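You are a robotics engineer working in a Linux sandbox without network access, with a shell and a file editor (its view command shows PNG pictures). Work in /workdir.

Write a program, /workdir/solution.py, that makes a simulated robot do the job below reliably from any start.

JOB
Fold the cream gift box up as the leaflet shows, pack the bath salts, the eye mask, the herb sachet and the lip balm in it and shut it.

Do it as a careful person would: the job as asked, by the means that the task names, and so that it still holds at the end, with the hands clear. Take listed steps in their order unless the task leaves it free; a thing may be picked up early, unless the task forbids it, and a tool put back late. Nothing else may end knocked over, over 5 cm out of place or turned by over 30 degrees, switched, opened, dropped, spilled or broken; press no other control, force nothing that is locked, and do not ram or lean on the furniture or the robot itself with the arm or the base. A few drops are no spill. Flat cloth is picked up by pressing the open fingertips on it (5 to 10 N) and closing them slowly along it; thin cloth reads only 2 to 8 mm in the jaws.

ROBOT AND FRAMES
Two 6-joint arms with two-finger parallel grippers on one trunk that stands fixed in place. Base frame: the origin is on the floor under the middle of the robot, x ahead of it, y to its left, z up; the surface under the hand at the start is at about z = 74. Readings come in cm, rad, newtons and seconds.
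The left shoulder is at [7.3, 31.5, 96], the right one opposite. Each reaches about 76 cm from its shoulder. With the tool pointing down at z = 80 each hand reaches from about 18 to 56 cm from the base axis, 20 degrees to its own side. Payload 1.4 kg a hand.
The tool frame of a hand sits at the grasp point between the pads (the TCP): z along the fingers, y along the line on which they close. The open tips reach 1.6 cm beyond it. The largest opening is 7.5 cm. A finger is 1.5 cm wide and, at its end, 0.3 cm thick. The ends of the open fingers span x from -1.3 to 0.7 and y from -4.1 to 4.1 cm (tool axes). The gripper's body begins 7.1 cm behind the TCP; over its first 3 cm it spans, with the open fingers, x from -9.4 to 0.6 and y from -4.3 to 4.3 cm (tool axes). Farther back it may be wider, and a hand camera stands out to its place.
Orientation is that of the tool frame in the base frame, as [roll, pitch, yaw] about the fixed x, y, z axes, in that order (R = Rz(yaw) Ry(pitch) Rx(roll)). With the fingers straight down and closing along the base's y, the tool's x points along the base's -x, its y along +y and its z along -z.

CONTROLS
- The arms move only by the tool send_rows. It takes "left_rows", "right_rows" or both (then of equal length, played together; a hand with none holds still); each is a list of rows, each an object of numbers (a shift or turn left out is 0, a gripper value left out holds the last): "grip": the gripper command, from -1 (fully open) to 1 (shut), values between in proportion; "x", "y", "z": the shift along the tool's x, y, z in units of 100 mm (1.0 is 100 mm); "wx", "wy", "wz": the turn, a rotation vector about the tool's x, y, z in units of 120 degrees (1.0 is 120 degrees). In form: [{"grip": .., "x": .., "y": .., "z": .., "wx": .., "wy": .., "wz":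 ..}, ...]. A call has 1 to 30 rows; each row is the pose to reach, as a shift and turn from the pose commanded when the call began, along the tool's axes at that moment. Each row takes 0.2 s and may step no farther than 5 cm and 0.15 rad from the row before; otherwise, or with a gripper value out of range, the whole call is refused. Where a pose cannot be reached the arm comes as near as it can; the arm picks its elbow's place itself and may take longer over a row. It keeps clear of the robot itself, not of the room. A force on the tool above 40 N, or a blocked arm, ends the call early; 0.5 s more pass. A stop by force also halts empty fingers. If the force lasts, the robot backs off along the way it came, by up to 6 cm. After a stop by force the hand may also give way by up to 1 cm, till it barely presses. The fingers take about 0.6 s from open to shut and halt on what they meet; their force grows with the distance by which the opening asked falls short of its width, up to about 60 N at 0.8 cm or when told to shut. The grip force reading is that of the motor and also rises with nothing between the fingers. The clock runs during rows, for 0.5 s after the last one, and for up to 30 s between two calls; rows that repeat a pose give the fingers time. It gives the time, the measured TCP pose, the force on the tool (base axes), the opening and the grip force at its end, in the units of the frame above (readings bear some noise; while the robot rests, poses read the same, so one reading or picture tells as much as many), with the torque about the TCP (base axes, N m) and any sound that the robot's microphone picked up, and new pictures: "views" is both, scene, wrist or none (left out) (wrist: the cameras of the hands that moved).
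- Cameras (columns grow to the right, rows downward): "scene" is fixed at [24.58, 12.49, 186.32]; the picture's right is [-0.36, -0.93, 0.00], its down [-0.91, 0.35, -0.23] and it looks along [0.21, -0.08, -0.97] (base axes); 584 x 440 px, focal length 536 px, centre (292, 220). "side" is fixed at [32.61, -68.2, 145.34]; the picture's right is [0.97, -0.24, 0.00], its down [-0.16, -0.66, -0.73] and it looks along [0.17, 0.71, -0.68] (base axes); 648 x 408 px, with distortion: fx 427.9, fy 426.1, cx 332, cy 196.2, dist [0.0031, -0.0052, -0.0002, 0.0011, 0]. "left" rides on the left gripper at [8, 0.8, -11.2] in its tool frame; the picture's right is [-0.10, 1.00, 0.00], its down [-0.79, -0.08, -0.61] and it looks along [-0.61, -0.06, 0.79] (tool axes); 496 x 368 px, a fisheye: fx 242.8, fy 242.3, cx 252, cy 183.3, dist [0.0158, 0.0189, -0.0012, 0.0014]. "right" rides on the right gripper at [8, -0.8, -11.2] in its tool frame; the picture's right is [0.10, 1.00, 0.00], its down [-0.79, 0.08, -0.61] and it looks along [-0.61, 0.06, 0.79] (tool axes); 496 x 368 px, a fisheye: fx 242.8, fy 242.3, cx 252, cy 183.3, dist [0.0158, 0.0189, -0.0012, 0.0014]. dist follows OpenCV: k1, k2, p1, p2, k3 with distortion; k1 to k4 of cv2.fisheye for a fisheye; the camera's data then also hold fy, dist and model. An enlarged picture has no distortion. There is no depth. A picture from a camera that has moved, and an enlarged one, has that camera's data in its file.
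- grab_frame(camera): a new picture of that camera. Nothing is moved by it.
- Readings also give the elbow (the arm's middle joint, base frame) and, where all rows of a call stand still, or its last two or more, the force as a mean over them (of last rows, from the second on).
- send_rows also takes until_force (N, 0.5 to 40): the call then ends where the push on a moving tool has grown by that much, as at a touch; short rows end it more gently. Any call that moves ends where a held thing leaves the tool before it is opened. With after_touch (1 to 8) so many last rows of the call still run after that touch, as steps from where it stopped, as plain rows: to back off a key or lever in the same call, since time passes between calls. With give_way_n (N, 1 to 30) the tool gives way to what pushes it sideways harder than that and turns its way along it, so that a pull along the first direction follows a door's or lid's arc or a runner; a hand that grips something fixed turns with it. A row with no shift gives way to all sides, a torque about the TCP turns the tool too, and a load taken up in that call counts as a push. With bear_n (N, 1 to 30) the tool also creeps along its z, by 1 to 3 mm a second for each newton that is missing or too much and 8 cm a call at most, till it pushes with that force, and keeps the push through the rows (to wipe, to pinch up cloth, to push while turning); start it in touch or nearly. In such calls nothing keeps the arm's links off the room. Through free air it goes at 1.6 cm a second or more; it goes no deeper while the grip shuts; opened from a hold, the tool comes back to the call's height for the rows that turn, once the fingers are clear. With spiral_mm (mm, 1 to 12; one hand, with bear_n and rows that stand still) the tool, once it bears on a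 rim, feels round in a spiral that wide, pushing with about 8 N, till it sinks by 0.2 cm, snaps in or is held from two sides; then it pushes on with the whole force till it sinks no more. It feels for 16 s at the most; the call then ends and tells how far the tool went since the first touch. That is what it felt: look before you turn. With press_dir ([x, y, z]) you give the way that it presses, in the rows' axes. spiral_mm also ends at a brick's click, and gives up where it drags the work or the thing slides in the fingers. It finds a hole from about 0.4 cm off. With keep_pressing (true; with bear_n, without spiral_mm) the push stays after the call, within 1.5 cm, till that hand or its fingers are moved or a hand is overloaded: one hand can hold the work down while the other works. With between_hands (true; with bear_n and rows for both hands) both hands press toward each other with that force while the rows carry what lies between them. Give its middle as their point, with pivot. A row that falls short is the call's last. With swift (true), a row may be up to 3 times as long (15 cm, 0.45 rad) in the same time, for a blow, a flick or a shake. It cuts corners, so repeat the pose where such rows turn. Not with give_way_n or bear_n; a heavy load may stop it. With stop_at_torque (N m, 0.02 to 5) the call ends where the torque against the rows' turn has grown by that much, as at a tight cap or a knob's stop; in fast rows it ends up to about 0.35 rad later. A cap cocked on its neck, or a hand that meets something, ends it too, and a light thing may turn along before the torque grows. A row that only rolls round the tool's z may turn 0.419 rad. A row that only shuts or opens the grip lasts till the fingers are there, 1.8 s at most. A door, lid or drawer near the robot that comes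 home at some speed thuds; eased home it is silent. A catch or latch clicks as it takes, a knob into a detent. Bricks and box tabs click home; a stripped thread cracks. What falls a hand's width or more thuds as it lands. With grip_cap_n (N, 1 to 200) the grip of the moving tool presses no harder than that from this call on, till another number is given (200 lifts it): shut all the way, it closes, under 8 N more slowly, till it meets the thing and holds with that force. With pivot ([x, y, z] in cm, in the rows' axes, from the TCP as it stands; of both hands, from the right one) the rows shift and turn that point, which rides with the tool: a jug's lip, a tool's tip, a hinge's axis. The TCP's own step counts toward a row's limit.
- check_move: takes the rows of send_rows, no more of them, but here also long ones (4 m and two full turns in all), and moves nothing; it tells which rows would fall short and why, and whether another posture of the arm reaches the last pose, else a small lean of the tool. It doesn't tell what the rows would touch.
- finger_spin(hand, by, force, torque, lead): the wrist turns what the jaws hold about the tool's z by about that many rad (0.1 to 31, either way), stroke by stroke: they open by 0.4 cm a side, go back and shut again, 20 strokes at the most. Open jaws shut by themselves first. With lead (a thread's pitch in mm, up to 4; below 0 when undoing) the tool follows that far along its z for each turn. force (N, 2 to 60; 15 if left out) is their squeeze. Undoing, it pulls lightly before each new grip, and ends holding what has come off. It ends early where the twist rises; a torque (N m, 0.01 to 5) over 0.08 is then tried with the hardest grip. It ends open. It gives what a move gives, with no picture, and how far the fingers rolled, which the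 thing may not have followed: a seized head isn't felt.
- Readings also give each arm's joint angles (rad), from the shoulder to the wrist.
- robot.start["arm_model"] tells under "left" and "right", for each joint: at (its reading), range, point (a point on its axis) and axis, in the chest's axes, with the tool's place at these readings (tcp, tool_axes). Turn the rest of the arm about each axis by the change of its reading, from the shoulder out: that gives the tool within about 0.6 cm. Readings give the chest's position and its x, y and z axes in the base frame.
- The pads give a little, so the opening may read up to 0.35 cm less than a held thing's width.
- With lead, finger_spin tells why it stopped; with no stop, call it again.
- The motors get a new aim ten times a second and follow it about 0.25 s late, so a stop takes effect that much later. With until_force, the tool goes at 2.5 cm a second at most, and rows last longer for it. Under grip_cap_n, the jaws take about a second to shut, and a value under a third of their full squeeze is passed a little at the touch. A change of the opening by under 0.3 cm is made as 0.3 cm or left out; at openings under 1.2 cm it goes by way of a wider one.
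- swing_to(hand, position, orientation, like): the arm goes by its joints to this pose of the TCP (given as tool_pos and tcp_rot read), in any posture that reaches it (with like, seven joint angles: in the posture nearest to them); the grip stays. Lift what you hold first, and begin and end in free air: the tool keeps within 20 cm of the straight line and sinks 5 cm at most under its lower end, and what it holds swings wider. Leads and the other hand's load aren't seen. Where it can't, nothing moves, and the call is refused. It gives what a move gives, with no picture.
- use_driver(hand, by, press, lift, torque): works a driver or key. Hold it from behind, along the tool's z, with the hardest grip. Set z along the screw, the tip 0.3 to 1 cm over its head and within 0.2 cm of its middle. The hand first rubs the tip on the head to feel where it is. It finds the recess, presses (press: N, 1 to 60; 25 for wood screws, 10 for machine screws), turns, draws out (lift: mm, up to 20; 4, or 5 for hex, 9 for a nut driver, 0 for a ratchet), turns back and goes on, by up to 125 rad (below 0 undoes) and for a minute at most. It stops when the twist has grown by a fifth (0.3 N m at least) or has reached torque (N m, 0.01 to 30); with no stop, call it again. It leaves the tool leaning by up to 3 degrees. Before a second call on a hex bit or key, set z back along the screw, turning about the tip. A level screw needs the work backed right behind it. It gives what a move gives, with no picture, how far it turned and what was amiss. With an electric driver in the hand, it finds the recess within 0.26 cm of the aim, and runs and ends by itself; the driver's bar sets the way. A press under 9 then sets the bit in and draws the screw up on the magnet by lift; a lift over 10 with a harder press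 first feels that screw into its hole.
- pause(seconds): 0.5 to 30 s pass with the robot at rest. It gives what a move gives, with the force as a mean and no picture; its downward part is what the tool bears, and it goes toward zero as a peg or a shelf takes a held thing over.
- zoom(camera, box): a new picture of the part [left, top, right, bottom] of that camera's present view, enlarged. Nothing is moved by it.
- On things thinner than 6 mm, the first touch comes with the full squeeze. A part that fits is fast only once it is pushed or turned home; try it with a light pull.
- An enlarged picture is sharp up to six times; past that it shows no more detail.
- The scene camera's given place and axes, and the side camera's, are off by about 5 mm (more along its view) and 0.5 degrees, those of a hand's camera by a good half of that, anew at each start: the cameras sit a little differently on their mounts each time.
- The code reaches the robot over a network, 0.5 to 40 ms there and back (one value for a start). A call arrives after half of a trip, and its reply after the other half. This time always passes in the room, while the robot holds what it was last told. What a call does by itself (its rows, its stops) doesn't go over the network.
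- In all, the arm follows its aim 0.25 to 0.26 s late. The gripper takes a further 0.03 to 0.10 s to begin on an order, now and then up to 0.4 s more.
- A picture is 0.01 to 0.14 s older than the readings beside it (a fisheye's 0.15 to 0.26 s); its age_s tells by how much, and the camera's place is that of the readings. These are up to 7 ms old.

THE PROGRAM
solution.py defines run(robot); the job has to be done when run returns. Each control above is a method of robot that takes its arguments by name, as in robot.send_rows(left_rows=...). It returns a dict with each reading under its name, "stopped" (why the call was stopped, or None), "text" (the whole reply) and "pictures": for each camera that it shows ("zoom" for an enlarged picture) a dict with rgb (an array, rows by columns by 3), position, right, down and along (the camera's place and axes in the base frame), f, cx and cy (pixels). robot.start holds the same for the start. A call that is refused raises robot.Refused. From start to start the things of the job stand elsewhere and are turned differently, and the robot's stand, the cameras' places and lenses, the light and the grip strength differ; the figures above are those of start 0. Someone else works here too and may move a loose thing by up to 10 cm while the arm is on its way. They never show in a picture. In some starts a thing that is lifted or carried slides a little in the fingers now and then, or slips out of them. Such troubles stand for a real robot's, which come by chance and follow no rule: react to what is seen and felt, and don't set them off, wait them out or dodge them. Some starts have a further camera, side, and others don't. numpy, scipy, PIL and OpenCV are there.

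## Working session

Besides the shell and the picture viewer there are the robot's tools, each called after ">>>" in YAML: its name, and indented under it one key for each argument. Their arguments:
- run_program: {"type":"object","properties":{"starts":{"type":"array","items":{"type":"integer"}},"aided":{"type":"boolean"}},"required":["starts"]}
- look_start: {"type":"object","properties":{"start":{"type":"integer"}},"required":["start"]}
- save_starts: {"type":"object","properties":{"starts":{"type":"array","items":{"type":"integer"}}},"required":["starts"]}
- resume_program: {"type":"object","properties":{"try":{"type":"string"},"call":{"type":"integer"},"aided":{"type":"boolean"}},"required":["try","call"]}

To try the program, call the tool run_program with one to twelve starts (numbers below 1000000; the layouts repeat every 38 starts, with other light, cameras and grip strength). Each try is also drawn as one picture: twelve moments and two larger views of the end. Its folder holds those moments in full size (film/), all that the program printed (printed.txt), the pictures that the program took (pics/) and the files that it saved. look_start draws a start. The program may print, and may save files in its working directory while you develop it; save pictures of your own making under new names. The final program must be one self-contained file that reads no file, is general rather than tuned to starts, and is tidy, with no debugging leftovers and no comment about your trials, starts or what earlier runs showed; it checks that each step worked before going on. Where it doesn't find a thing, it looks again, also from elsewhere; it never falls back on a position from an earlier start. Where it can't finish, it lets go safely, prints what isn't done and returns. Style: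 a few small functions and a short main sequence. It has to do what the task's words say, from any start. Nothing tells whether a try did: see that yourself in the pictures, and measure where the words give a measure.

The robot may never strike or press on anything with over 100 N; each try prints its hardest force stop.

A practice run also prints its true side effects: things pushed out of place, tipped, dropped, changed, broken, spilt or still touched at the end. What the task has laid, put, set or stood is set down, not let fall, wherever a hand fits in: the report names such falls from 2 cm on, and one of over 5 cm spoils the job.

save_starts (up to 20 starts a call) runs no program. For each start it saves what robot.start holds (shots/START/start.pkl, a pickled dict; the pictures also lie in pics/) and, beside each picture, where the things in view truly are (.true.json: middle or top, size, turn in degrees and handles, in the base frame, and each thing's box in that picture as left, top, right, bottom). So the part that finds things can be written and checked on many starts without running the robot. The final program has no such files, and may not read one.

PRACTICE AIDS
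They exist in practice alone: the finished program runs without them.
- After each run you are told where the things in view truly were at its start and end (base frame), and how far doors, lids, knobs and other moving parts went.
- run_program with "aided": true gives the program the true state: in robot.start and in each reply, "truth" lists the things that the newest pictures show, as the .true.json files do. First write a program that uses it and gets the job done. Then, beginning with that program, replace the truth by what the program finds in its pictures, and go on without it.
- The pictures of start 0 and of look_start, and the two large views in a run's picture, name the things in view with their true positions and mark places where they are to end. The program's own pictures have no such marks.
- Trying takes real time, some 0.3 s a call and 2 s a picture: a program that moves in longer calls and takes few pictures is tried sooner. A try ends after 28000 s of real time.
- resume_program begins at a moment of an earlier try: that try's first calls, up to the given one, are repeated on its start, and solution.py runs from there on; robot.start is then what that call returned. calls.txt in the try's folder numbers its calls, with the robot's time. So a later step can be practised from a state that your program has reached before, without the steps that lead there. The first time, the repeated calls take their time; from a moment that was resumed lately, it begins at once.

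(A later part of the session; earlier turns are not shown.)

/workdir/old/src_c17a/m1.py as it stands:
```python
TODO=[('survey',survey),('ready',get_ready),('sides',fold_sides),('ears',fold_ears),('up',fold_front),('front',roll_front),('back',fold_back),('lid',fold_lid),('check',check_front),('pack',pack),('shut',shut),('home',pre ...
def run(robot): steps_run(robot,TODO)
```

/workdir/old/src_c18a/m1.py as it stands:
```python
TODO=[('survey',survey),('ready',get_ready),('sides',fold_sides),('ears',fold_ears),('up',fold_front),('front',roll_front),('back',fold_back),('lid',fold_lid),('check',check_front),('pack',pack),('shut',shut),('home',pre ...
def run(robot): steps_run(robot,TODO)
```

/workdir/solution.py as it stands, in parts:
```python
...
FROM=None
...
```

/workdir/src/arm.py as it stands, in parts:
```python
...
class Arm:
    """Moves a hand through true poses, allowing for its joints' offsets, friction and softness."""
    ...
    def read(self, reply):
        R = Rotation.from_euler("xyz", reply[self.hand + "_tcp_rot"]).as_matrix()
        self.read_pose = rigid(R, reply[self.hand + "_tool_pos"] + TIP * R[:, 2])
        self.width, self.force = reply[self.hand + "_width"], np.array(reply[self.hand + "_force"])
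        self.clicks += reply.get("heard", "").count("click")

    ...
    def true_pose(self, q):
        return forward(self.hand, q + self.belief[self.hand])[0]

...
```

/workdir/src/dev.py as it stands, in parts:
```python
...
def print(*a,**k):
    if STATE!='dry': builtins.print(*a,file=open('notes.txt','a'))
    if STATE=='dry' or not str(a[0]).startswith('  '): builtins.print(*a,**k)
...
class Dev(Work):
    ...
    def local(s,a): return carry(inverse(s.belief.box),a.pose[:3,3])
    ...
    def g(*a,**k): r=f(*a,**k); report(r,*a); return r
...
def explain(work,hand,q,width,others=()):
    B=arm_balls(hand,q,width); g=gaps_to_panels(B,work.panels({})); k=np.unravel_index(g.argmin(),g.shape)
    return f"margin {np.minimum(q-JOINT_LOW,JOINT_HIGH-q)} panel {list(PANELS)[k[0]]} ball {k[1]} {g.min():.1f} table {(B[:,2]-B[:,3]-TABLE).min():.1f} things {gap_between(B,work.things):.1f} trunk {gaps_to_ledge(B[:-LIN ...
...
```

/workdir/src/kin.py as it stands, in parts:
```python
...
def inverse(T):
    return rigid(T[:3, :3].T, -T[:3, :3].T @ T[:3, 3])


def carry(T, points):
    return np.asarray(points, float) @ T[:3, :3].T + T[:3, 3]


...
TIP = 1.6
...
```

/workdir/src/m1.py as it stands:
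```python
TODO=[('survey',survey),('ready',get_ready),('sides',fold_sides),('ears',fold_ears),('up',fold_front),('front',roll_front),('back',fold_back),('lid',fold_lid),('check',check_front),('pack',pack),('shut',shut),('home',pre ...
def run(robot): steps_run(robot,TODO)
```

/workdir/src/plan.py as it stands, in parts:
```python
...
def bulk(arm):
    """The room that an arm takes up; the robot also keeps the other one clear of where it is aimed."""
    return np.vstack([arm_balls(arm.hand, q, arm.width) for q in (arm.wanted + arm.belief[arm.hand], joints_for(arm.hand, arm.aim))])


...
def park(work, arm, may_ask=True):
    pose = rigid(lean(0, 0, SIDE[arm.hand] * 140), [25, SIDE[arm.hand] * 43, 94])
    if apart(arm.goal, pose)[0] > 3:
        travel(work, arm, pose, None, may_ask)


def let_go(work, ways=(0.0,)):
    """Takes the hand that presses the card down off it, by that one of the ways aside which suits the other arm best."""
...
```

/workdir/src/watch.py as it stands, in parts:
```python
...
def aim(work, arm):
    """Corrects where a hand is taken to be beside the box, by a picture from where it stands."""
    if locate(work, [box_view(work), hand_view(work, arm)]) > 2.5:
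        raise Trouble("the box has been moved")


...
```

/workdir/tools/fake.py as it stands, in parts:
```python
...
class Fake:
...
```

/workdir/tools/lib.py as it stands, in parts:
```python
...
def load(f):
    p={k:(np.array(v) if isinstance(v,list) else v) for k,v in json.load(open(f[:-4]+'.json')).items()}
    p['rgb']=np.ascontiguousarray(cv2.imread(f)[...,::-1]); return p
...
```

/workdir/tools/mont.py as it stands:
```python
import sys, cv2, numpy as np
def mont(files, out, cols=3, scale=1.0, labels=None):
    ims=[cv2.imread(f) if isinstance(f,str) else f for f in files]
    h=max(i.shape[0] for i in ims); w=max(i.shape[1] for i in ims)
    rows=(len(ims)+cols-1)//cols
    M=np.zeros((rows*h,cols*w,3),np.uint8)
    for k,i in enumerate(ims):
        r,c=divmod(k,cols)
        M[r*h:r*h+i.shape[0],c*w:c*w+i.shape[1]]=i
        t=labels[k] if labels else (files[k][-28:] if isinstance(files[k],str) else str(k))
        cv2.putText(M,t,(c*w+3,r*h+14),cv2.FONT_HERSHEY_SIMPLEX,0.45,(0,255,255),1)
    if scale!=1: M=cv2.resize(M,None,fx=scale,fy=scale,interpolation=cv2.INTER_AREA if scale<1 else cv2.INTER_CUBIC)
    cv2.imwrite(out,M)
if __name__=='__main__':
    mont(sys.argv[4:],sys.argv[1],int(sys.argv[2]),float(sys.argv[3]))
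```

```bash
cd /workdir && cat tools/lib.py; cat > tools/bx.py <<'E'
"""bx.py RUN START FROM TO : hands and box per call"""
import sys,glob,pickle,numpy as np
d=glob.glob('/workdir/runs/%03d_start%s'%(int(sys.argv[1]),sys.argv[2]))[0]; a,b=map(int,sys.argv[3:5])
T={}
for r in pickle.load(open(d+'/log.pkl','rb'))['log']:
    T.update({t['name']:t for t in r.get('truth',[])})
    if a<=r['n']<=b and 'left_tool_pos' in r:
        B=T['cream gift box']; g=lambda n:round(T.get('cream gift box '+n,{}).get('now',-99))
        print(r['n'],'box',np.round(B['centre'],1),B['yaw'],'b',g('back wall'),'lid',g('lid'),'L',np.round(r['left_tool_pos'],0),np.round(r['left_force']),r['left_width'],'R',np.round(r['right_tool_pos']),np.round(r['right_force']),r['right_width'])
E
python3 tools/bx.py 104 380 478 487; python3 tools/bx.py 104 390 412 420; python3 tools/bx.py 104 414 472 481;  python3 tools/bx.py 104 417 520 528
```

```text
import sys,json,glob,pickle,os
sys.path.insert(0,'/workdir/tools')
from mont import mont
for _f in os.environ.get('MODS','kin model cam est arm').split():
    exec(open(f'/workdir/src/{_f}.py').read())
np.set_printoptions(precision=2,suppress=True,linewidth=170)
def load(f):
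    p={k:(np.array(v) if isinstance(v,list) else v) for k,v in json.load(open(f[:-4]+'.json')).items()}
    p['rgb']=np.ascontiguousarray(cv2.imread(f)[...,::-1]); return p
def truthT(T):
    if isinstance(T,list): T={t['name']:t for t in T}
    t=T['cream gift box']; return rigid(turn(UP,t['yaw']),[*t['centre'][:2],74.0])

class FakeRobot:
    def __init__(s,start): s.start=start
480 box [ 35.1 -12.1  74.1] 174.0 b 35 lid 33 L [ 35. -13.  75.] [-2.  3. 21.] 0.0 R [ 26. -43.  95.] [ 1. -0.  2.] 2.51
482 box [ 35.1 -12.1  74.1] 174.0 b 35 lid 33 L [ 35. -13.  76.] [ 6. -5.  1.] 0.0 R [ 26. -43.  95.] [ 1. -0.  2.] 2.51
483 box [ 35.1 -12.1  74.1] 174.0 b 35 lid 33 L [ 35. -13.  77.] [ 5. -5. -4.] 0.0 R [ 26. -43.  95.] [ 0. -0.  0.] 2.51
484 box [ 35.1 -12.1  74.1] 174.0 b 35 lid 33 L [25. 43. 96.] [ 0. -0.  3.] 0.0 R [ 26. -43.  95.] [-0.  1.  2.] 2.51
485 box [26.6 12.6 78.1] -159.0 b 26 lid 20 L [25. 43. 96.] [-0. -0.  2.] 0.0 R [ 44. -13.  81.] [-0.  0.  1.] 3.41
413 box [ 34.1 -12.1  74.1] 176.0 b 34 lid 31 L [ 33. -17.  76.] [-1.  2. 22.] 0.0 R [ 25. -43.  96.] [0. 1. 3.] 2.52
415 box [ 34.1 -12.1  74.1] 176.0 b 34 lid 31 L [ 33. -17.  77.] [-2.  4.  3.] 0.0 R [ 25. -43.  96.] [0. 0. 2.] 2.52
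416 box [ 34.1 -12.1  74.1] 176.0 b 34 lid 31 L [ 33. -17.  77.] [ 2. -4. -3.] 0.0 R [ 25. -43.  96.] [ 0. -0.  2.] 2.52
417 box [ 34.1 -12.1  74.1] 176.0 b 34 lid 31 L [25. 43. 95.] [0. 1. 2.] 0.0 R [ 25. -43.  96.] [0. 1. 1.] 2.52
418 box [34.5 -2.3 74.1] 175.0 b 26 lid 27 L [25. 43. 95.] [-1.  0.  1.] 0.0 R [ 24. -12.  81.] [1. 0. 2.] 3.42
472 box [ 36.7 -11.6  74.1] -171.0 b 15 lid 0 L [30. -4. 78.] [ 2. -0.  4.] 2.95 R [ 36. -12.  76.] [-2. -3. 19.] 0.0
473 box [ 36.7 -11.6  74.1] -171.0 b 15 lid 0 L [30. -4. 83.] [ 5. -3. -2.] 6.84 R [ 36. -12.  76.] [-3. -2. 19.] 0.0
476 box [ 36.7 -11.6  74.1] -171.0 b 15 lid 0 L [30. -4. 83.] [ 1. -1. -2.] 6.84 R [ 36. -12.  76.] [-2. -0.  0.] 0.0
477 box [ 36.7 -11.6  74.1] -171.0 b 15 lid 0 L [30. -4. 83.] [-0.  0. -1.] 6.84 R [ 36. -13.  77.] [-1. -1. -3.] 0.0
478 box [ 36.7 -11.6  74.1] -171.0 b 15 lid 0 L [30. -4. 83.] [ 0.  1. -2.] 6.84 R [ 25. -43.  96.] [-2.  3.  0.] 0.0
479 box [ 38.7 -16.3  74.1] -168.0 b 14 lid 0 L [ 37. -13.  77.] [-2.  1.  1.] 0.0 R [ 25. -43.  96.] [ 0. -1.  1.] 0.0
521 box [ 34.9 -12.3  74.1] 176.0 b 35 lid 28 L [ 34. -15.  76.] [-1.  1. 22.] 0.0 R [ 25. -44.  96.] [2. 0. 1.] 2.51
523 box [ 34.9 -12.3  74.1] 176.0 b 35 lid 28 L [ 34. -15.  76.] [-2.  3.  2.] 0.0 R [ 25. -44.  96.] [1. 1. 2.] 2.51
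524 box [ 34.9 -12.3  74.1] 176.0 b 35 lid 28 L [ 34. -15.  77.] [ 0.  0. -4.] 0.0 R [ 25. -44.  96.] [ 1. -0.  1.] 2.51
525 box [ 34.9 -12.3  74.1] 176.0 b 35 lid 28 L [26. 43. 96.] [1. 1. 3.] 0.0 R [ 25. -44.  96.] [1. 1. 1.] 2.51
526 box [40.4 -1.3 75.7] 161.0 b 27 lid 26 L [26. 43. 96.] [ 1. -0.  2.] 0.0 R [ 26. -12.  82.] [-1. -0.  1.] 3.41
```

```bash
cd /workdir && cat > tools/dup.py <<'E'
import ast,collections,re,sys
mods='kin model cam est see arm body plan watch fold place pack'.split()+sys.argv[1:]
src=''.join(open(f'/workdir/src/{m}.py').read() for m in mods); t=ast.parse(src); names=[]
for n in t.body:
    if isinstance(n,(ast.FunctionDef,ast.ClassDef)): names.append(n.name)
    elif isinstance(n,ast.Assign): names+=[x.id for tt in n.targets for x in ast.walk(tt) if isinstance(x,ast.Name)]
    elif isinstance(n,(ast.Import,ast.ImportFrom)): names+=[a.asname or a.name for a in n.names]
print('twice',[k for k,v in collections.Counter(names).items() if v>1])
used=collections.Counter([x.id for x in ast.walk(t) if isinstance(x,ast.Name) and isinstance(x.ctx,ast.Load)])
print('unused',[k for k in names if not used[k]])
attrs=collections.Counter(x.attr for x in ast.walk(t) if isinstance(x,ast.Attribute) and isinstance(x.ctx,ast.Load))
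print('unused methods',[m.name for n in t.body if isinstance(n,ast.ClassDef) for m in n.body if isinstance(m,ast.FunctionDef) and not attrs[m.name] and not m.name.startswith('__')])
print('unused attrs',{x.attr for x in ast.walk(t) if isinstance(x,ast.Attribute) and isinstance(x.ctx,ast.Store) and not attrs[x.attr]})
E
python3 tools/dup.py; for f in kin model cam est see watch place; do diff old/src_c17a/$f.py src/$f.py; done; grep -c "box has been moved" runs/10[0-3]_*/notes.txt | grep -v ':0'
```

```text
twice ['Step']
unused ['SLOTS', 'Work', 'persist', 'survey', 'get_ready', 'fold_sides', 'fold_ears', 'fold_front', 'fold_back', 'fold_lid', 'check_front', 'pack', 'shut', 'press_home']
unused methods []
unused attrs {'area', '__doc__'}
147c147
<         return gift_fit(view, image, placed(place), size) / whole - 0.015 * (place[2] - z) ** 2
---
>         return gift_fit(view, image, placed(place), size) / whole - 0.015 * (place[2] - z) ** 2 - 0.3 * (place[2] - z) ** 4
55c55,56
<     amiss = {name: work.belief.angles[name] for name, support in zip(CREASES, sum(view.support for view in views)) if support < -10}
---
>     doubtful = {"front" if name == "top" else name for name, support in zip(CREASES, sum(view.support for view in views)) if support < -10}
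>     amiss = {name: work.belief.angles[name] for name in doubtful}
126a128,134
> def see_gifts(work, view, names):
>     """Notes the places of these gifts, and returns those that the picture doesn't show."""
>     found = {name: find_gift(view, name, work.ground) for name in names}
>     work.gifts.update({name: place for name, place in found.items() if place is not None})
>     return [name for name in names if found[name] is None]
> 
> 
129,131c137
<         found = {name: find_gift(view, name, work.ground) for name in names}
<         work.gifts.update({name: place for name, place in found.items() if place is not None})
<         names = [name for name in names if found[name] is None]
---
>         names = see_gifts(work, view, names)
runs/102_start382/notes.txt:1
runs/102_start395/notes.txt:2
runs/102_start397/notes.txt:2
runs/103_start406/notes.txt:1
```

```bash
cd /workdir && cat tools/t7.py; echo ------; cat tools/t6.py; echo -----; cat tools/fake.py | head -60
```

```text
"""t7.py RUN:START... : dry run of shut from a run's packed state"""
import sys
_a=sys.argv[1:]; sys.argv=sys.argv[:1]
_n=__name__; __name__='x'; exec(open('/workdir/tools/t6.py').read()); __name__=_n
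def two(a):
  r,s=a.split(':'); m=pickle.load(open(f'/workdir/runs/{int(r):03d}_start{s}/log.pkl','rb'))['marks']['pack']
  with contextlib.redirect_stdout(io.StringIO()) as o:
    w=Dev(Fake(int(s)%38)); w.verbose=False; t=time.time(); w.belief.x=m['x']; w.__dict__.update(m['more'])
    try:
        for arm in w.arms: park(w,arm)
        print('START',a,w.belief['box'][[0,1,3]]*[1,1,57.3],'edge',round(w.edge),brief({k:w.belief.angles[k] for k in('back','lid','flap')})); shut(w)
    except Trouble as e: print('TROUBLE',e)
    print('END',round(time.time()-t))
  L=o.getvalue().strip().split('\n'); return '\n'.join(l for k,l in enumerate(L) if 'plan' not in l or 'plan' not in L[k+1])
if __name__=='__main__':
    for r in Pool(2).imap(two,_a): builtins.print(r,flush=True)
------
"""t6.py START... : dry run of the whole job with an ideal robot and ideal outcomes"""
exec(open('/workdir/tools/dry.py').read())
exec(open('/workdir/src/m1.py').read())
from multiprocessing import Pool
import io,contextlib
OUT={('back','lid','flap'):None}
def look(w,arm=None,away=False):
    if away: park(w,arm)
    e,w.expected=w.expected,{}
    if e.get('flap',0)>50 and e['back']<80: e=dict(flap=62,back=12,lid=24)
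    elif 'lid' in e and len(e)==3 and e['back']<80: e=dict(back=36,lid=25,flap=8)
    for k,v in e.items(): w.belief.assume(k,v,1)
read_box=locate=lambda w,v:0; hand_view=box_view=fit_fingertips=lambda *a:None; find_in_hand=lambda v,n,h:h
def seek_gifts(w,names):
    T={t['name']:t for c in('scene','left','right') for t in json.load(open(f'/workdir/shots/{w.s}/pics/000_{c}.true.json'))['things']}; w.robot.T.update(T)
    for n in names: w.gifts[n]=w.true_gift(n)
def see_gift(w,v,name): return 0
see_gifts=see_gift
_pick=pick
def pick(w,arm,name,held,width): w.robot.r.thing=width; return _pick(w,arm,name,held,width)
_put=put_in
def put_in(w,arm,name,held,target): _put(w,arm,name,held,target); w.gifts[name]=np.array([*carry(w.belief.box,target[:3,3]),w.belief['box'][3]]); w.robot.r.thing=3
_latch=latch
def latch(*a): _latch(*a); return True
def lid_is_down(w): withdraw(w); w.belief.assume('lid',95,1); w.belief.assume('back',88,1); w.belief.assume('flap',86,1); return True
V=os.environ.get('V'); tb=('tipback',lambda w:tip_floor(w,'back',SIDES))
if V=='S': TODO.insert(6,('sag',lambda w:w.belief.assume('back',6.1,1)))
if V=='B': TODO[5:5]=[('crease',crease_front),tb]
def one(s):
  with contextlib.redirect_stdout(io.StringIO()) as o:
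    w=Dev(Fake(int(s))); w.s=s; w.verbose=False; t=time.time()
    for n,f in TODO:
        try: print(n); f(w)
        except Trouble as e: print('TROUBLE',n,e,w.belief['box'][[0,1,3]]*[1,1,57.3]); pickle.dump(w.state(),open(f'/tmp/dry{s}.pkl','wb')); break
        if n=='survey': print('START',s,(w.belief['box'][[0,1,3]]*[1,1,57.3]).round(),'edge',round(w.edge))
        if n==os.environ.get('UNTIL'): break
    print('END',w.robot.n,round(w.robot.clock),round(time.time()-t))
  L=o.getvalue().split('\n'); open(f'/tmp/dry{s}.txt','w').write('\n'.join(L))
  return ' '.join(l if l[:3] in('STA','TRO','END') else '/'+next(x for x in L[k::-1] if x[:1]!=' ') for k,l in enumerate(L) if l[:3] in('STA','TRO','END') or 'slid' in l)
if __name__=='__main__':
    for r in Pool(2).imap(one,sys.argv[1:] or range(38)): print(r,flush=True)
-----
"""dry run of solution.py with an ideal robot: fake.py START"""
import sys,json,pickle,numpy as np,copy
from scipy.spatial.transform import Rotation as Ro
class Fake:
    Refused=RuntimeError
    def __init__(s,start):
        s.start=pickle.load(open(f'/workdir/shots/{start}/start.pkl','rb')); s.truth=json.load(open(f'/workdir/shots/{start}/pics/000_scene.true.json'))['things']
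        s.start['truth']=s.truth; s.st={k:v for k,v in s.start.items() if k not in('pictures','text')}
    def send_rows(s,**kw):
        n=0
        for h in('left','right'):
            if h+'_rows' in kw:
                n=len(kw[h+'_rows']); assert n<=30
                r=kw[h+'_rows'][-1]; R=Ro.from_euler('xyz',s.st[h+'_tcp_rot'])
                s.st[h+'_tool_pos']=np.array(s.st[h+'_tool_pos'])+R.apply([r['x']*10,r['y']*10,r['z']*10])
                s.st[h+'_tcp_rot']=(R*Ro.from_rotvec(np.radians(120)*np.array([r['wx'],r['wy'],r['wz']]))).as_euler('xyz')
                if 'grip' in r: s.st[h+'_width']=getattr(s,'thing',3.3) if 'grip_cap_n' in kw else (1-r['grip'])*3.75
        s.st['clock']+=.2*n+.5
        return dict(s.st,stopped=None)
    def pause(s,seconds): s.st['clock']+=seconds; return dict(s.st,stopped=None)
    def grab_frame(s,camera): return dict(s.start)
    def zoom(s,camera,box): return dict(s.st,pictures={'zoom':s.start['pictures'][camera]})
    def swing_to(s,**k): return dict(s.st,stopped=None)
```

```bash
cd /workdir && export OMP_NUM_THREADS=1 OPENBLAS_NUM_THREADS=1 && cat tools/dry.py && cat > tools/rs.py <<'E'
"""restore(run,start,mark or call) -> Work with a fake robot in that state"""
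exec(open('/workdir/tools/dry.py').read())
def restore(r,s,mark):
    L=pickle.load(open(f'/workdir/runs/{int(r):03d}_start{s}/log.pkl','rb'))
    m=L['marks'][mark] if isinstance(mark,str) else next(v for v in L['views'] if v['n']>=mark)
    w=Dev(Fake(int(s)%38)); w.verbose=False; w.belief.x=m['x'].copy(); w.belief.P=m['P'].copy(); w.__dict__.update(m['more']); w.robot.T=m['T']
    for a,v in zip(w.arms,m['arms']):
        a.__dict__.update(v); R=a.aim[:3,:3]; w.robot.r.st[a.hand+'_tool_pos']=a.aim[:3,3]-TIP*R[:,2]; w.robot.r.st[a.hand+'_tcp_rot']=Rotation.from_matrix(R).as_euler('xyz'); w.robot.r.st[a.hand+'_width']=a.width
    w.holder=next((a for a in w.arms if a.hand==m['holder']),None); return w,L
E
cat > /tmp/a.py <<'E'
exec(open('/workdir/tools/rs.py').read())
for s,mk in((380,'back'),(390,'back'),(414,'front'),(415,'back')):
    w,L=restore(104,s,mk); arm=w.holder; let_go(w)
    _f=Arm.follow
    def f(a,path,**k):
        for q in path[:9]: print(carry(inverse(w.belief.box),a.true_pose(q)[:3,3]),explain(w,a.hand,q+w.belief[a.hand],0,[bulk(a.partner)]).split(']',1)[1])
    Arm.follow=f; print(s,w.local(arm),explain(w,arm.hand,arm.wanted+w.belief[arm.hand],0,[bulk(arm.partner)])); park(w,arm); Arm.follow=_f
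E
python3 /tmp/a.py
```

```text
import os,sys,json,pickle,glob
sys.path.insert(0,'/workdir/tools')
from fake import Fake
from mont import mont
for _f in os.environ.get('MODS','kin model cam est see arm body plan watch fold place pack').split()+['dev']:
    exec(compile(open(f'/workdir/src/{_f}.py').read(),f'/workdir/src/{_f}.py','exec'),globals())
STATE='dry'
Arm.q=property(lambda s: s.wanted if hasattr(s,'wanted') else joints_for(s.hand,s.read_pose))
380 [0.11 2.22 2.08] margin [2.13 1.15 1.07 1.09 1.41 0.82] panel inner ball 14 2.7 table 3.1 things 24.6 trunk 6.4 other [np.float64(18.1)]
[0.11 2.22 3.58]  panel inner ball 14 3.9 table 4.6 things 25.1 trunk 7.0 other [np.float64(17.7)]
[0.11 2.22 5.08]  panel top ball 14 5.3 table 6.1 things 25.7 trunk 7.7 other [np.float64(17.4)]
[0.11 2.22 6.58]  panel inner ball 9 6.6 table 7.6 things 26.3 trunk 8.7 other [np.float64(17.2)]
[0.11 2.22 8.08]  panel inner ball 9 7.7 table 9.1 things 27.0 trunk 9.7 other [np.float64(17.1)]
[-1.71 -1.46  8.98]  panel inner ball 2 6.3 table 10.0 things 24.6 trunk 11.4 other [np.float64(20.9)]
[-3.19 -5.24  9.86]  panel top ball 0 5.7 table 10.9 things 22.7 trunk 13.0 other [np.float64(24.7)]
[-4.33 -9.1  10.74]  panel top ball 0 6.8 table 11.8 things 20.9 trunk 14.5 other [np.float64(28.5)]
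[ -5.12 -12.99  11.61]  panel front ball 15 9.1 table 12.7 things 19.6 trunk 15.7 other [np.float64(32.2)]
[ -5.58 -16.88  12.47]  panel front ball 15 12.2 table 13.6 things 18.8 trunk 16.8 other [np.float64(35.9)]
390 [0.18 4.86 2.18] margin [2.09 1.1  0.96 1.04 1.42 0.79] panel floor ball 0 2.9 table 3.1 things 16.0 trunk 6.1 other [np.float64(16.4)]
[0.18 4.86 3.68]  panel back ear+ ball 15 4.0 table 4.6 things 16.8 trunk 6.7 other [np.float64(16.0)]
[0.18 4.86 5.18]  panel back ear+ ball 15 4.6 table 6.1 things 17.5 trunk 7.5 other [np.float64(15.7)]
[0.18 4.86 6.68]  panel back ear+ ball 15 5.6 table 7.6 things 18.3 trunk 8.4 other [np.float64(15.4)]
[0.18 4.86 8.18]  panel back ear+ ball 0 6.7 table 9.1 things 19.1 trunk 9.5 other [np.float64(15.3)]
[-1.92  1.14  9.33]  panel side- ball 2 7.7 table 10.3 things 17.3 trunk 11.5 other [np.float64(19.2)]
[-3.67 -2.73 10.47]  panel top ball 2 7.1 table 11.4 things 16.2 trunk 13.5 other [np.float64(23.2)]
[-5.05 -6.7  11.59]  panel top ball 0 7.3 table 12.5 things 15.6 trunk 15.2 other [np.float64(27.2)]
[ -6.06 -10.73  12.71]  panel top ball 15 9.1 table 13.7 things 14.2 trunk 16.8 other [np.float64(31.1)]
[ -6.7  -14.78  13.82]  panel front ball 15 11.9 table 14.8 things 13.5 trunk 18.1 other [np.float64(35.0)]
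414 [0.31 0.13 2.05] margin [2.7  1.62 0.76 1.48 1.34 0.97] panel floor ball 17 2.7 table 3.0 things 16.8 trunk 9.2 other [np.float64(1.8)]
[0.31 0.13 3.05]  panel floor ball 17 3.7 table 4.0 things 17.0 trunk 9.5 other [np.float64(1.9)]
[0.31 0.13 4.05]  panel floor ball 17 4.7 table 5.0 things 17.2 trunk 9.8 other [np.float64(2.1)]
[0.22 2.05 4.83]  panel back ear- ball 20 5.1 table 5.8 things 19.0 trunk 10.0 other [np.float64(3.6)]
[0.25 4.   5.67]  panel back ear- ball 17 4.8 table 6.6 things 21.0 trunk 10.3 other [np.float64(5.3)]
[0.42 5.99 6.59]  panel back ear+ ball 15 4.4 table 7.6 things 23.1 trunk 10.5 other [np.float64(7.0)]
[0.72 7.99 7.58]  panel back ear+ ball 15 4.9 table 8.6 things 25.2 trunk 10.8 other [np.float64(8.4)]
[1.15 9.99 8.64]  panel back ear+ ball 15 5.9 table 9.6 things 25.9 trunk 11.2 other [np.float64(9.7)]
[ 1.72 11.97  9.76]  panel back ear+ ball 0 7.5 table 10.8 things 26.3 trunk 11.6 other [np.float64(11.2)]
[ 2.41 13.92 10.94]  panel back ear+ ball 0 9.4 table 12.0 things 26.9 trunk 12.2 other [np.float64(12.7)]
415 [0.29 2.32 2.  ] margin [2.23 1.19 1.14 1.1  1.37 0.92] panel inner ball 14 2.6 table 2.9 things 12.6 trunk 9.1 other [np.float64(23.1)]
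[0.29 2.32 3.5 ]  panel inner ball 14 3.9 table 4.4 things 13.5 trunk 9.5 other [np.float64(22.8)]
[0.29 2.32 5.  ]  panel inner ball 14 5.2 table 5.9 things 14.4 trunk 10.1 other [np.float64(22.5)]
[0.29 2.32 6.5 ]  panel inner ball 9 6.6 table 7.4 things 15.4 trunk 10.9 other [np.float64(22.3)]
[0.29 2.32 8.  ]  panel inner ball 9 7.7 table 8.9 things 16.5 trunk 11.7 other [np.float64(22.2)]
[-1.15 -1.32  9.13]  panel inner ball 2 6.5 table 10.1 things 15.6 trunk 13.4 other [np.float64(25.8)]
[-2.26 -5.04 10.26]  panel top ball 1 6.1 table 11.2 things 15.0 trunk 14.9 other [np.float64(29.4)]
[-3.04 -8.82 11.38]  panel top ball 0 7.4 table 12.4 things 13.5 trunk 16.2 other [np.float64(33.1)]
[ -3.49 -12.6   12.5 ]  panel top ball 15 9.7 table 13.5 things 12.5 trunk 17.3 other [np.float64(36.7)]
[ -3.61 -16.37  13.62]  panel front ball 15 12.7 table 14.6 things 12.4 trunk 18.3 other [np.float64(40.2)]
```

```bash
cd /workdir && export OMP_NUM_THREADS=1 OPENBLAS_NUM_THREADS=1 && cat > /tmp/a.py <<'E'
exec(open('/workdir/tools/rs.py').read())
class Stop(Exception): pass
def aim(w,arm): raise Stop
share_out=_share
_f=Arm.follow
def f(a,path,**k):
    if len(path)>6 and a.hand==H:
        print('follow',a.hand,len(path),k)
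        for q in path: print(carry(inverse(w.belief.box),a.true_pose(q)[:3,3]),explain(w,a.hand,q+w.belief[a.hand],a.width,[bulk(a.partner)]).split(']',1)[1].split('table')[0])
    _f(a,path,**k)
Arm.follow=f
for s,mk,job,H in((380,'back',fold_lid,'right'),(414,'front',fold_back,'left')):
    w,L=restore(104,s,mk)
    try: job(w)
    except Stop: pass
E
python3 /tmp/a.py; sed -n 476,480p runs/104_start414/calls.txt
```

```text
follow right 19 {'width': (2.51, 3.5)}
[ 6.18 31.02 21.4 ]  panel flap ball 14 8.1 
[ 6.18 31.02 22.9 ]  panel flap ball 14 9.4 
[ 6.18 31.02 24.4 ]  panel wing+ ball 56 9.8 
[ 6.18 31.02 25.9 ]  panel wing+ ball 56 9.8 
[ 3.77 29.82 25.34]  panel wing+ ball 56 9.8 
[ 1.45 28.33 24.67]  panel flap ball 5 9.1 
[-0.74 26.54 23.87]  panel flap ball 2 7.3 
[-2.76 24.46 22.96]  panel flap ball 2 5.2 
[-4.58 22.13 21.93]  panel flap ball 2 3.0 
[-6.15 19.55 20.8 ]  panel flap ball 1 1.4 
[-7.46 16.76 19.55]  panel flap ball 0 1.2 
[-8.46 13.79 18.19]  panel flap ball 0 3.6 
[-9.14 10.68 16.74]  panel wing- ball 15 5.6 
[-9.47  7.46 15.18]  panel flap ball 44 6.9 
[-9.44  4.19 13.53]  panel flap ball 44 6.8 
[-9.04  0.9  11.79]  panel flap ball 44 8.1 
[-9.04  0.9   9.79]  panel side- ball 2 6.2 
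[-9.04  0.9   7.79]  panel side- ball 2 4.2 
[-9.04  0.9   5.79]  panel side- ball 2 2.3 
follow left 13 {'width': (6.84, 0)}
[ 6.84 -7.49  6.72]  panel inner ball 17 3.5 
[ 6.16 -6.49  6.16]  panel front ball 2 2.7 
[ 5.44 -5.43  5.75]  panel front ball 2 1.8 
[ 4.68 -4.32  5.49]  panel top ball 2 1.0 
[ 3.9  -3.18  5.4 ]  panel top ball 2 0.7 
[ 3.1  -2.01  5.49]  panel inner ball 2 1.0 
[ 2.3  -0.85  5.77]  panel inner ball 2 1.9 
[1.51 0.31 6.25]  panel inner ball 5 2.9 
[0.74 1.43 6.93]  panel inner ball 5 3.9 
[0.  2.5 7.8]  panel inner ball 5 4.9 
[0.  2.5 5.8]  panel inner ball 9 3.3 
[0.  2.5 3.8]  panel inner ball 9 1.9 
[0.  2.5 1.8]  panel inner ball 13 0.1 
476 809.6 s send_rows
477 810.3 s send_rows
478 815.4 s send_rows
479 818.8 s send_rows
480 818.8 s zoom
```

```bash
cd /workdir && cat src/pack.py
```

```text
# ---------------------------------------------------------------- packing

BERTHS = list(product((-3.7, 3.7), (-2.7, 3.6)))
INSIDE = np.array([[-8.5, -7.05], [8.5, 7.4]])
GIFT_GRIP = 8.0
SPARE = 2.6         # the jaws open by so much more than a gift's width
THINNEST = 1.3      # jaws that are closer hold no gift
CARRY_HEIGHT = TABLE + 9.0
GRASPS = [((pitch / 35) ** 2 + (roll / 8) ** 2, (camera, pitch, roll))
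          for camera, pitch, roll in product((1, -1), (0, 15, 30, 42, -15), (0, 9, -9))]


def grasp(camera, pitch, roll):
    """The hand's pose in a gift's own frame, with the jaws across its width."""
    R = turn(UP, 90 - 90 * camera) @ turn([1, 0, 0], roll) @ turn([0, 1, 0], pitch) @ frame(-UP, [1, 0, 0])
    return rigid(R, R @ [0.5, 0, 0.5])


def berth_pose(name, berth, way, pitch, roll):
    """A gift in the box; it may be set down on one edge first."""
    R = turn(UP, way) @ turn([1, 0, 0], roll) @ turn([0, 1, 0], pitch)
    return rigid(R, [*berth, CARD + np.abs(R[2]) @ GIFTS[name].size / 2])


def reach_cost(work, arm, pose, width):
    """For fingers that go down among the gifts."""
    if joint_margin(arm.hand, pose) < 0.06:
        return np.inf
    return awkward(work, arm.hand, joints_for(arm.hand, shifted(pose, 3.5 * UP)), width, work.panels({}))[0]


def plan_packing(work, name, berth):
    """The cost, the arm, its grasp and the gift's pose in the box."""
    width, options = GIFTS[name].size[1], []
    for arm, (cost, option) in product(work.arms, GRASPS):
        cost += reach_cost(work, arm, placed(work.gifts[name]) @ grasp(*option), OPEN)
        options += [(cost + (pitch / 10) ** 2 + (roll / 15) ** 2, (arm, grasp(*option), berth_pose(name, berth, way, pitch, roll)))
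                    for way, pitch, roll in product((0, 180), (0, -10, 10), (0, -12, 12)) if cost < UNFIT]

    def cost(option, budget):
        pose = option[2] @ option[1]
        return stroke_cost(work, option[0], [Step(pose, width + 1, {}), Step(shifted(pose, 7 * UP), width + 1, {})], ("floor",))[0]

    best, lowest = cheapest(options, cost)
    return (lowest, *(best or (None,) * 3))


def next_gift(work, names):
    """The plan for the first of these gifts; the berths are shared out so that the others get in, too."""
    free = [berth for berth in BERTHS if berth not in work.packed.values()]
    plans = {pair: plan_packing(work, *pair) for pair in product(names, free)}
    berths = min(permutations(free), key=lambda berths: sum(min(plans[pair][0], 20 + 10 * (pair[0] == names[0])) for pair in zip(names, berths)))
    return (*plans[names[0], berths[0]], names[0], berths[0])


def finger_room(gifts, pose, opening):
    """The least gap between the fingertips and the gifts, seen from above."""
    tips = carry(pose, plane((0.6, -0.6, -1.8), np.array([-1, 1]) * (opening / 2 + 0.2), 0).reshape(-1, 3))
    return min((np.abs(carry(inverse(placed(place)), tips)) - np.divide(GIFTS[name].size, 2))[:, :2].max(1).min()
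               for name, place in gifts.items())


def roomiest(gifts, pose, width):
    """That gap at its best, and how far the hand shifts along its jaws for it; a neighbour may lie close."""
    rooms = {aside: finger_room(gifts, pose @ rigid(np.eye(3), [0, aside, 0]), min(width + SPARE, OPEN)) for aside in np.linspace(-1.1, 1.1, 23)}
    aside = max(rooms, key=lambda aside: min(rooms[aside], 1.0) - abs(aside) / 100)
    return rooms[aside], aside


def handy(work, name):
    room, _ = roomiest(work.gifts, placed(work.gifts[name]) @ grasp(1, 0, 0), GIFTS[name].size[1])
    return room > 0.3 and grasp_cost(work, work.gifts[name]) < 2.5


def grasp_cost(work, place):
    return min(cost + reach_cost(work, arm, placed(place) @ grasp(*option), OPEN) for arm, (cost, option) in product(work.arms, GRASPS))


def plan_fetching(work, name):
    """The cost, where on the board a far or hemmed-in gift is best put, the arm and its grasp. That may be by the ends, or askew."""
    def crowded(place):
        return sum(5 * max(0.0, 7 - np.linalg.norm((other - place)[:2])) for other in work.gifts.values() if other is not here)

    def cost(option, budget):
        reach = max(reach_cost(work, option[0], placed(place) @ option[1], OPEN) for place in (here, there))
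        return reach if reach > budget else reach + penalty(roomiest(work.gifts, placed(here) @ option[1], option[2])[0], 0.2, 0.6)

    here = work.gifts[name]
    there = min((np.array([*carry(work.board, [0, y, 0])[:2], *here[2:]]) for y in range(-11, 12, 2)),
                key=lambda place: grasp_cost(work, place) + crowded(place) + abs(np.linalg.norm(place - here) - 6) / 8)
    options = product(work.arms, (90, 0, 12, -12, 24, -24), (1, -1), (15, 30, 42, 51, 58, 64, -20, -33), (0, 7, -7), (0, 1, -1))
    best, lowest = cheapest([((pitch / 35) ** 2 + (roll / 8) ** 2 + abs(aside) + (skew / 20) ** 2 * (skew < 90),
                              (arm, rigid(turn(UP, skew), [0, 0, 0.1]) @ shifted(grasp(camera, pitch, roll), [aside, 0, 0]), GIFTS[name].size[skew < 90]))
                             for arm, skew, camera, pitch, roll, aside in options], cost)
    return (lowest, name, there, *(best or (None,) * 3))


def draw_nearer(work, names):
    cost, name, there, arm, held, width = min((plan_fetching(work, name) for name in names), key=lambda plan: plan[0])
    if cost > UNFIT:
        raise Trouble(f"the {name} is out of reach")
    if pick(work, arm, name, held, width):
        lower(arm, placed(there) @ held, 3.5)
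        work.gifts[name] = there
        see_gift(work, hand_view(work, arm), name)


def come_over(work, arm, name, held, width):
    """Brings the open hand over a gift, following it if it has been moved. Tells whether it is there."""
    park(work, arm.partner)
    for _ in range(3):
        if reach_cost(work, arm, placed(work.gifts[name]) @ held, OPEN) > UNFIT:
            break
        travel(work, arm, shifted(placed(work.gifts[name]) @ held, 3.5 * UP), min(width + SPARE, OPEN))
        view = hand_view(work, arm)
        if see_gift(work, view, name) < 1.5:
            see_gifts(work, view, [other for other, place in work.gifts.items() if 0 < np.linalg.norm((place - work.gifts[name])[:2]) < 10])
            return True
    return False


def pick(work, arm, name, held, width):
    """Takes a gift up, unless a finger lands on something. Tells whether it is in the hand."""
    if not come_over(work, arm, name, held, width):
        return False
    pose = placed(work.gifts[name]) @ held
    pose = pose @ rigid(np.eye(3), [0, roomiest(work.gifts, pose, width)[1], 0])
    arm.move(shifted(pose, 2.5 * UP), pace=1.0)
    arm.settle(0.12)
    arm.move(pose, pace=0.6)
    gripped = arm.lack[2] > -0.9
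    if gripped:
        arm.settle(0.25)
        arm.grip(0, hold=4, squeeze=GIFT_GRIP)
        gripped = THINNEST < arm.width < width + 0.6
        if not gripped:
            arm.grip(min(arm.width + 1.0, OPEN))
    arm.shift(3.5 * UP, pace=1.2)
    return gripped and arm.width > THINNEST


def lower(arm, pose, height):
    """Comes down from that height, sets a gift down, lets go of it and rises again."""
    arm.move(shifted(pose, height * UP), shifted(pose, 3 * UP), pace=1.0)
    arm.settle(0.15)
    arm.move(shifted(pose, 0.8 * UP), pace=0.5)
    arm.settle(0.15)
    arm.move(pose, pace=0.4, push=-1.5 * UP, hold=1)
    arm.press(0 * UP)
    arm.grip(min(arm.width + 1.6, OPEN), hold=1)
    arm.shift(height * UP, pace=1.2)


def put_in(work, arm, name, held, target):
    """Carries a gift into the box, following the box if it has been moved."""
    arm.move(arm.goal @ rigid(np.eye(3), (CARRY_HEIGHT - arm.goal[2, 3]) / arm.goal[2, 2] * UP), pace=1.5)
    for _ in range(3):
        travel(work, arm, at_height(work.belief.box @ target @ held, CARRY_HEIGHT))
        view = hand_view(work, arm)
        if arm.width < THINNEST:
            return
        if locate(work, [box_view(work), view]) < 2:
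            return lower(arm, work.belief.box @ target @ find_in_hand(view, name, held), 7.5)
    raise Trouble("the box doesn't stay in its place")


def pack_gift(work, arm, held, target, name):
    """If the gift can't be taken to the box, it is put back."""
    if pick(work, arm, name, held, GIFTS[name].size[1]):
        try:
            put_in(work, arm, name, held, target)
        except Trouble:
            with suppress(Trouble):
                travel(work, arm, shifted(placed(work.gifts[name]) @ held, 7 * UP))
            lower(arm, placed(work.gifts[name]) @ held, 7.0)
        view = hand_view(work, arm)
        locate(work, [box_view(work), view])
        see_gift(work, view, name)
        if room_beside(work, name) < -0.5:
            seek_gifts(work, [name])


def room_beside(work, name):
    """The least gap between a gift and the box's walls; negative if it isn't within them."""
    corners = carry(inverse(work.belief.box) @ placed(work.gifts[name]), CORNERS * GIFTS[name].size)[:, :2]
    return min((corners - INSIDE[0]).min(), (INSIDE[1] - corners).min())


def pack(work):
    let_go(work)
    for attempt in range(14):
        left = [name for name in GIFTS if name not in work.packed]
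        near = [name for name in left if handy(work, name)]
        if not left:
            return
        if not near:
            draw_nearer(work, left)
            continue
        arm, held, target, name, berth = with_room(work, FOR_PACKING, lambda: next_gift(work, near))
        pack_gift(work, arm, held, target, name)
        if room_beside(work, name) > -0.5:
            work.packed[name] = berth
    raise Trouble("the gifts don't get into the box")


# ---------------------------------------------------------------- shutting

FRONT = ("front", "top", "inner", "front ear+", "front ear-")
BACK = ("back", "lid", "flap", "back ear+", "back ear-")
AJAR, NEARLY_SHUT, SHUT = 68, 82, 95    # the lid's angle while its flap is bent in, once that is behind the front wall, at the end
TUCKED = 113        # bent so far, the flap passes behind the front wall
SPRUNG_OPEN = {"back": 48, "lid": 48, "flap": 62}
LID_DOWN = {"back": 88, "lid": 94, "flap": 86}


def rolled(roll, pitch, camera):
    return turn([1, 0, 0], roll) @ turn([0, 1, 0], pitch) @ frame(-UP, [camera, 0, 0])


def lowering_steps(now, spot, pitch, camera):
    """Shut fingers push on the lid close to the hinge: the wings clear the ears only once the back wall is upright.
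    A lid that lies too low for that is first raised by its far end."""
    slope, steps = now["back"] + now["lid"], []
    stops = [(now["back"], now["lid"], min(slope - 120, -25), 2.9, 0)]
    if slope < 56:
        stops = [(now["back"], now["lid"], -56, 13.5, 0), (32, 30, -56, 12, 0.5), (38, 34, -50, 2.2, 2)]
    stops += [(back, max(lid, now["lid"]), roll, 2.9, load) for back, lid, roll, load in ((58, 42, -32, 3.5), (91, 50, -25, 5))
              if back > min(now["back"] + 10, 80)]
    for back, lid, roll, lever, load in stages(*stops, by=4):
        angles = {"back": back, "lid": lid}
        panel = folded(angles)["lid"]
        steps.append(Step(rigid(rolled(roll, pitch, camera), carry(panel, [spot, 12.8 + lever, -0.05])), 0.0, angles, panel[:3, :3], load))
    return [steps[0]._replace(pose=shifted(steps[0].pose, steps[0].axes @ [0, 2, -2])), *steps]


def behind_wall(spot, pitch, camera):
    return rigid(rolled(-28, pitch, camera), [spot, 8.2, 3.7])


def before_wall(spot, pitch, camera):
    return rigid(rolled(32, pitch, camera), [spot, -8.1, 3.3])


def astride(lid, flap, lever, load, spot, pitch, camera):
    """Open jaws over the lid's edge: one fingertip lies on the lid, the other where the tuck flap is at that angle,
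    so far from its crease."""
    panels, square = folded({"back": 87, "lid": lid, "flap": flap}), {"back": 87, "lid": lid, "flap": 90}
    upper, lower = carry(panels["lid"], [spot, 24.2, 0]), carry(panels["flap"], [spot, 27.6 + lever, 0])
    _, y, z = upper - lower
    pose = rigid(rolled(np.degrees(np.arctan2(z, y)), pitch, camera), (upper + lower) / 2)
    return Step(pose, np.hypot(y, z), square, folded(square)["flap"][:3, :3], load)


def choose_tucking(work, arm, steps=(), others=()):
    def cost(option, budget):
        keys = [astride(*row, *option) for row in ((AJAR, 32, 4.2, 0), (NEARLY_SHUT, TUCKED, 2.9, 4), (SHUT, 12, 3.6, 0))]
        keys += [Step(before_wall(*option), 0.0, {}), Step(shifted(keys[0].pose, [0, 2.5, 4.5]), OPEN, {})]
        return stroke_cost(work, arm, keys, ("flap", "lid", *FRONT), others)[0]

    across = steps[0].pose[0, 3] if steps else 0
    return cheapest([((pitch / 22) ** 2 + abs(spot - across) / 3, (spot, pitch, camera))
                     for spot, pitch, camera in product((0, -2, 2), (0, -12, 12, -24, 24), (1, -1))], cost)


def plan_shutting(work):
    """The cost, the arm that raises the lid, its option, and that of the other one."""
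    def keys(option):
        steps = lowering_steps(work.belief.angles, *option)
        return [*steps[:2], *steps[::-3], Step(behind_wall(*option), 0.0, {"back": 87, "lid": AJAR})]

    options = [((pitch / 25) ** 2 + abs(spot) / 5, (spot, pitch, camera)) for spot, pitch, camera in product((0, -2, 2), (0, 12, -12, 24, -24), (1, -1))]
    return share_out(work, options, keys, BACK, choose_tucking)


def swing_lid_over(work, arm, option, stop):
    """The other hand stands before the front wall; the box would slide off otherwise."""
    stand_back(work, arm)
    travel(work, arm.partner, work.belief.box @ shifted(stop, [0, -1.8, 0]), 0)
    aim(work, arm.partner)
    arm.partner.move(work.belief.box @ stop, pace=0.4)
    travel(work, arm, work.belief.box @ lowering_steps(work.belief.angles, *option)[0].pose, 0)
    aim(work, arm)
    work.expected = dict(SPRUNG_OPEN)
    if not sweep(work, arm, lowering_steps(work.belief.angles, *option), stuck=2.0):
        raise Trouble("the lid catches on the walls")


def take_lid_over(work, arm, option, stop):
    """The hand from the front wall comes round onto the lid, and the other one goes behind the back wall."""
    hold = astride(AJAR, 32, 4.2, 0, *option)
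    arm.shift(work.turned([0, -3.5, 1]), pace=1.2)
    arm.move(*[work.belief.box @ shifted(hold.pose, [0, *by]) for by in ((-5.5, 0.5), (-3, 6.5), (2.5, 5.5))], pace=1.5)
    arm.grip(hold.width, hold=1)
    arm.move(*[work.belief.box @ shifted(hold.pose, [0, *by]) for by in ((2.5, 4), (1, 2), (0, 0))], pace=0.6, push=-1.0 * UP)
    work.note(arm, hold, arm.force)
    arm.partner.move(*[work.belief.box @ shifted(stop, [0, *by]) for by in ((0, 4), (2, 2.5), (2, 0))], pace=0.6)
    for name in ("back", "lid"):
        work.belief.assume(name, hold.angles[name], 2.0)
    aim(work, arm)
    arm.partner.move(work.belief.box @ stop, pace=0.4, push=work.turned([0, -1, 0]))


def tuck_in(work, arm, option):
    """The jaws bend the tuck flap in, take it down behind the front wall and let it spring against that.
    Tells whether it went in."""
    rest, deep = work.belief.angles["flap"], TUCKED + 6 * work.caution
    rows = stages((AJAR, rest - 24, 2.9, 0), (AJAR, rest, 2.9, 0), (AJAR, deep - 15, 2.9, 3.8), (AJAR, deep, 2.9, 4), by=13)
    sweep(work, arm, [astride(*row, *option) for row in rows + stages(rows[-1], (NEARLY_SHUT, deep, 2.9, 3.5), by=4)])
    tucked = arm.lack[2] > -1.1
    lid = NEARLY_SHUT if tucked else AJAR
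    sweep(work, arm, [astride(lid, *row, *option)._replace(squeeze=-3) for row in ((95, 2.0, 1), (60, 1.0, 0), (15, 0.6, 0), (3, 3.6, 0))])
    return tucked


def press_lid(work, arm, option):
    """Presses the lid down, and gives its crease time to settle. Tells by the hand's height whether it has gone home."""
    home = astride(SHUT, 12, 3.6, 0, *option)
    for force in (6, 10, 14):
        arm.move(work.belief.box @ home.pose, pace=0.5, push=-force * UP, hold=2)
        work.note(arm, home, arm.force)
        sunk = arm.lack[2] > -0.5
        if sunk:
            break
    work.robot.pause(seconds=2 * CREEP)
    arm.press(0 * UP)
    arm.shift(4 * UP, pace=0.7)
    return sunk


def lid_is_down(work):
    """A lid that hides the gifts is down; any other has sprung open."""
    withdraw(work)
    view = box_view(work)
    cover = view.at(view.cream, carry(work.belief.box, plane(np.arange(-6, 6.1, 0.5), np.arange(-5, 6.1, 0.5), 5.0))).mean()
    print("  cover", cover)
    if cover > 0.7:
        for name, angle in LID_DOWN.items():
            work.belief.assume(name, angle, 1.0)
        work.belief.doubt("box", [1.0, 1.0, 0, 0.04])
        work.expected = {}
        locate(work, [view])
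    return cover > 0.7


def shut(work):
    arm, raising, tucking = with_room(work, FOR_SHUTTING, partial(plan_shutting, work))
    swing_lid_over(work, arm, raising, before_wall(*tucking))
    take_lid_over(work, arm.partner, tucking, behind_wall(*raising))
    with suppress(Trouble):
        if tuck_in(work, arm.partner, tucking):
            press_lid(work, arm.partner, tucking)
    if not lid_is_down(work):
        raise Trouble("the tuck flap doesn't get behind the front wall")


def press_home(work):
    option, cost, arm = min(((*choose_tucking(work, arm), arm) for arm in work.arms), key=lambda plan: plan[1])
    if cost > UNFIT:
        raise Trouble("no hand reaches the lid")
    travel(work, arm, work.belief.box @ astride(AJAR, 25, 3.8, 0, *option).pose, OPEN)
    aim(work, arm)
    if not (press_lid(work, arm, option) and lid_is_down(work)):
        raise Trouble("the lid doesn't go home")
```

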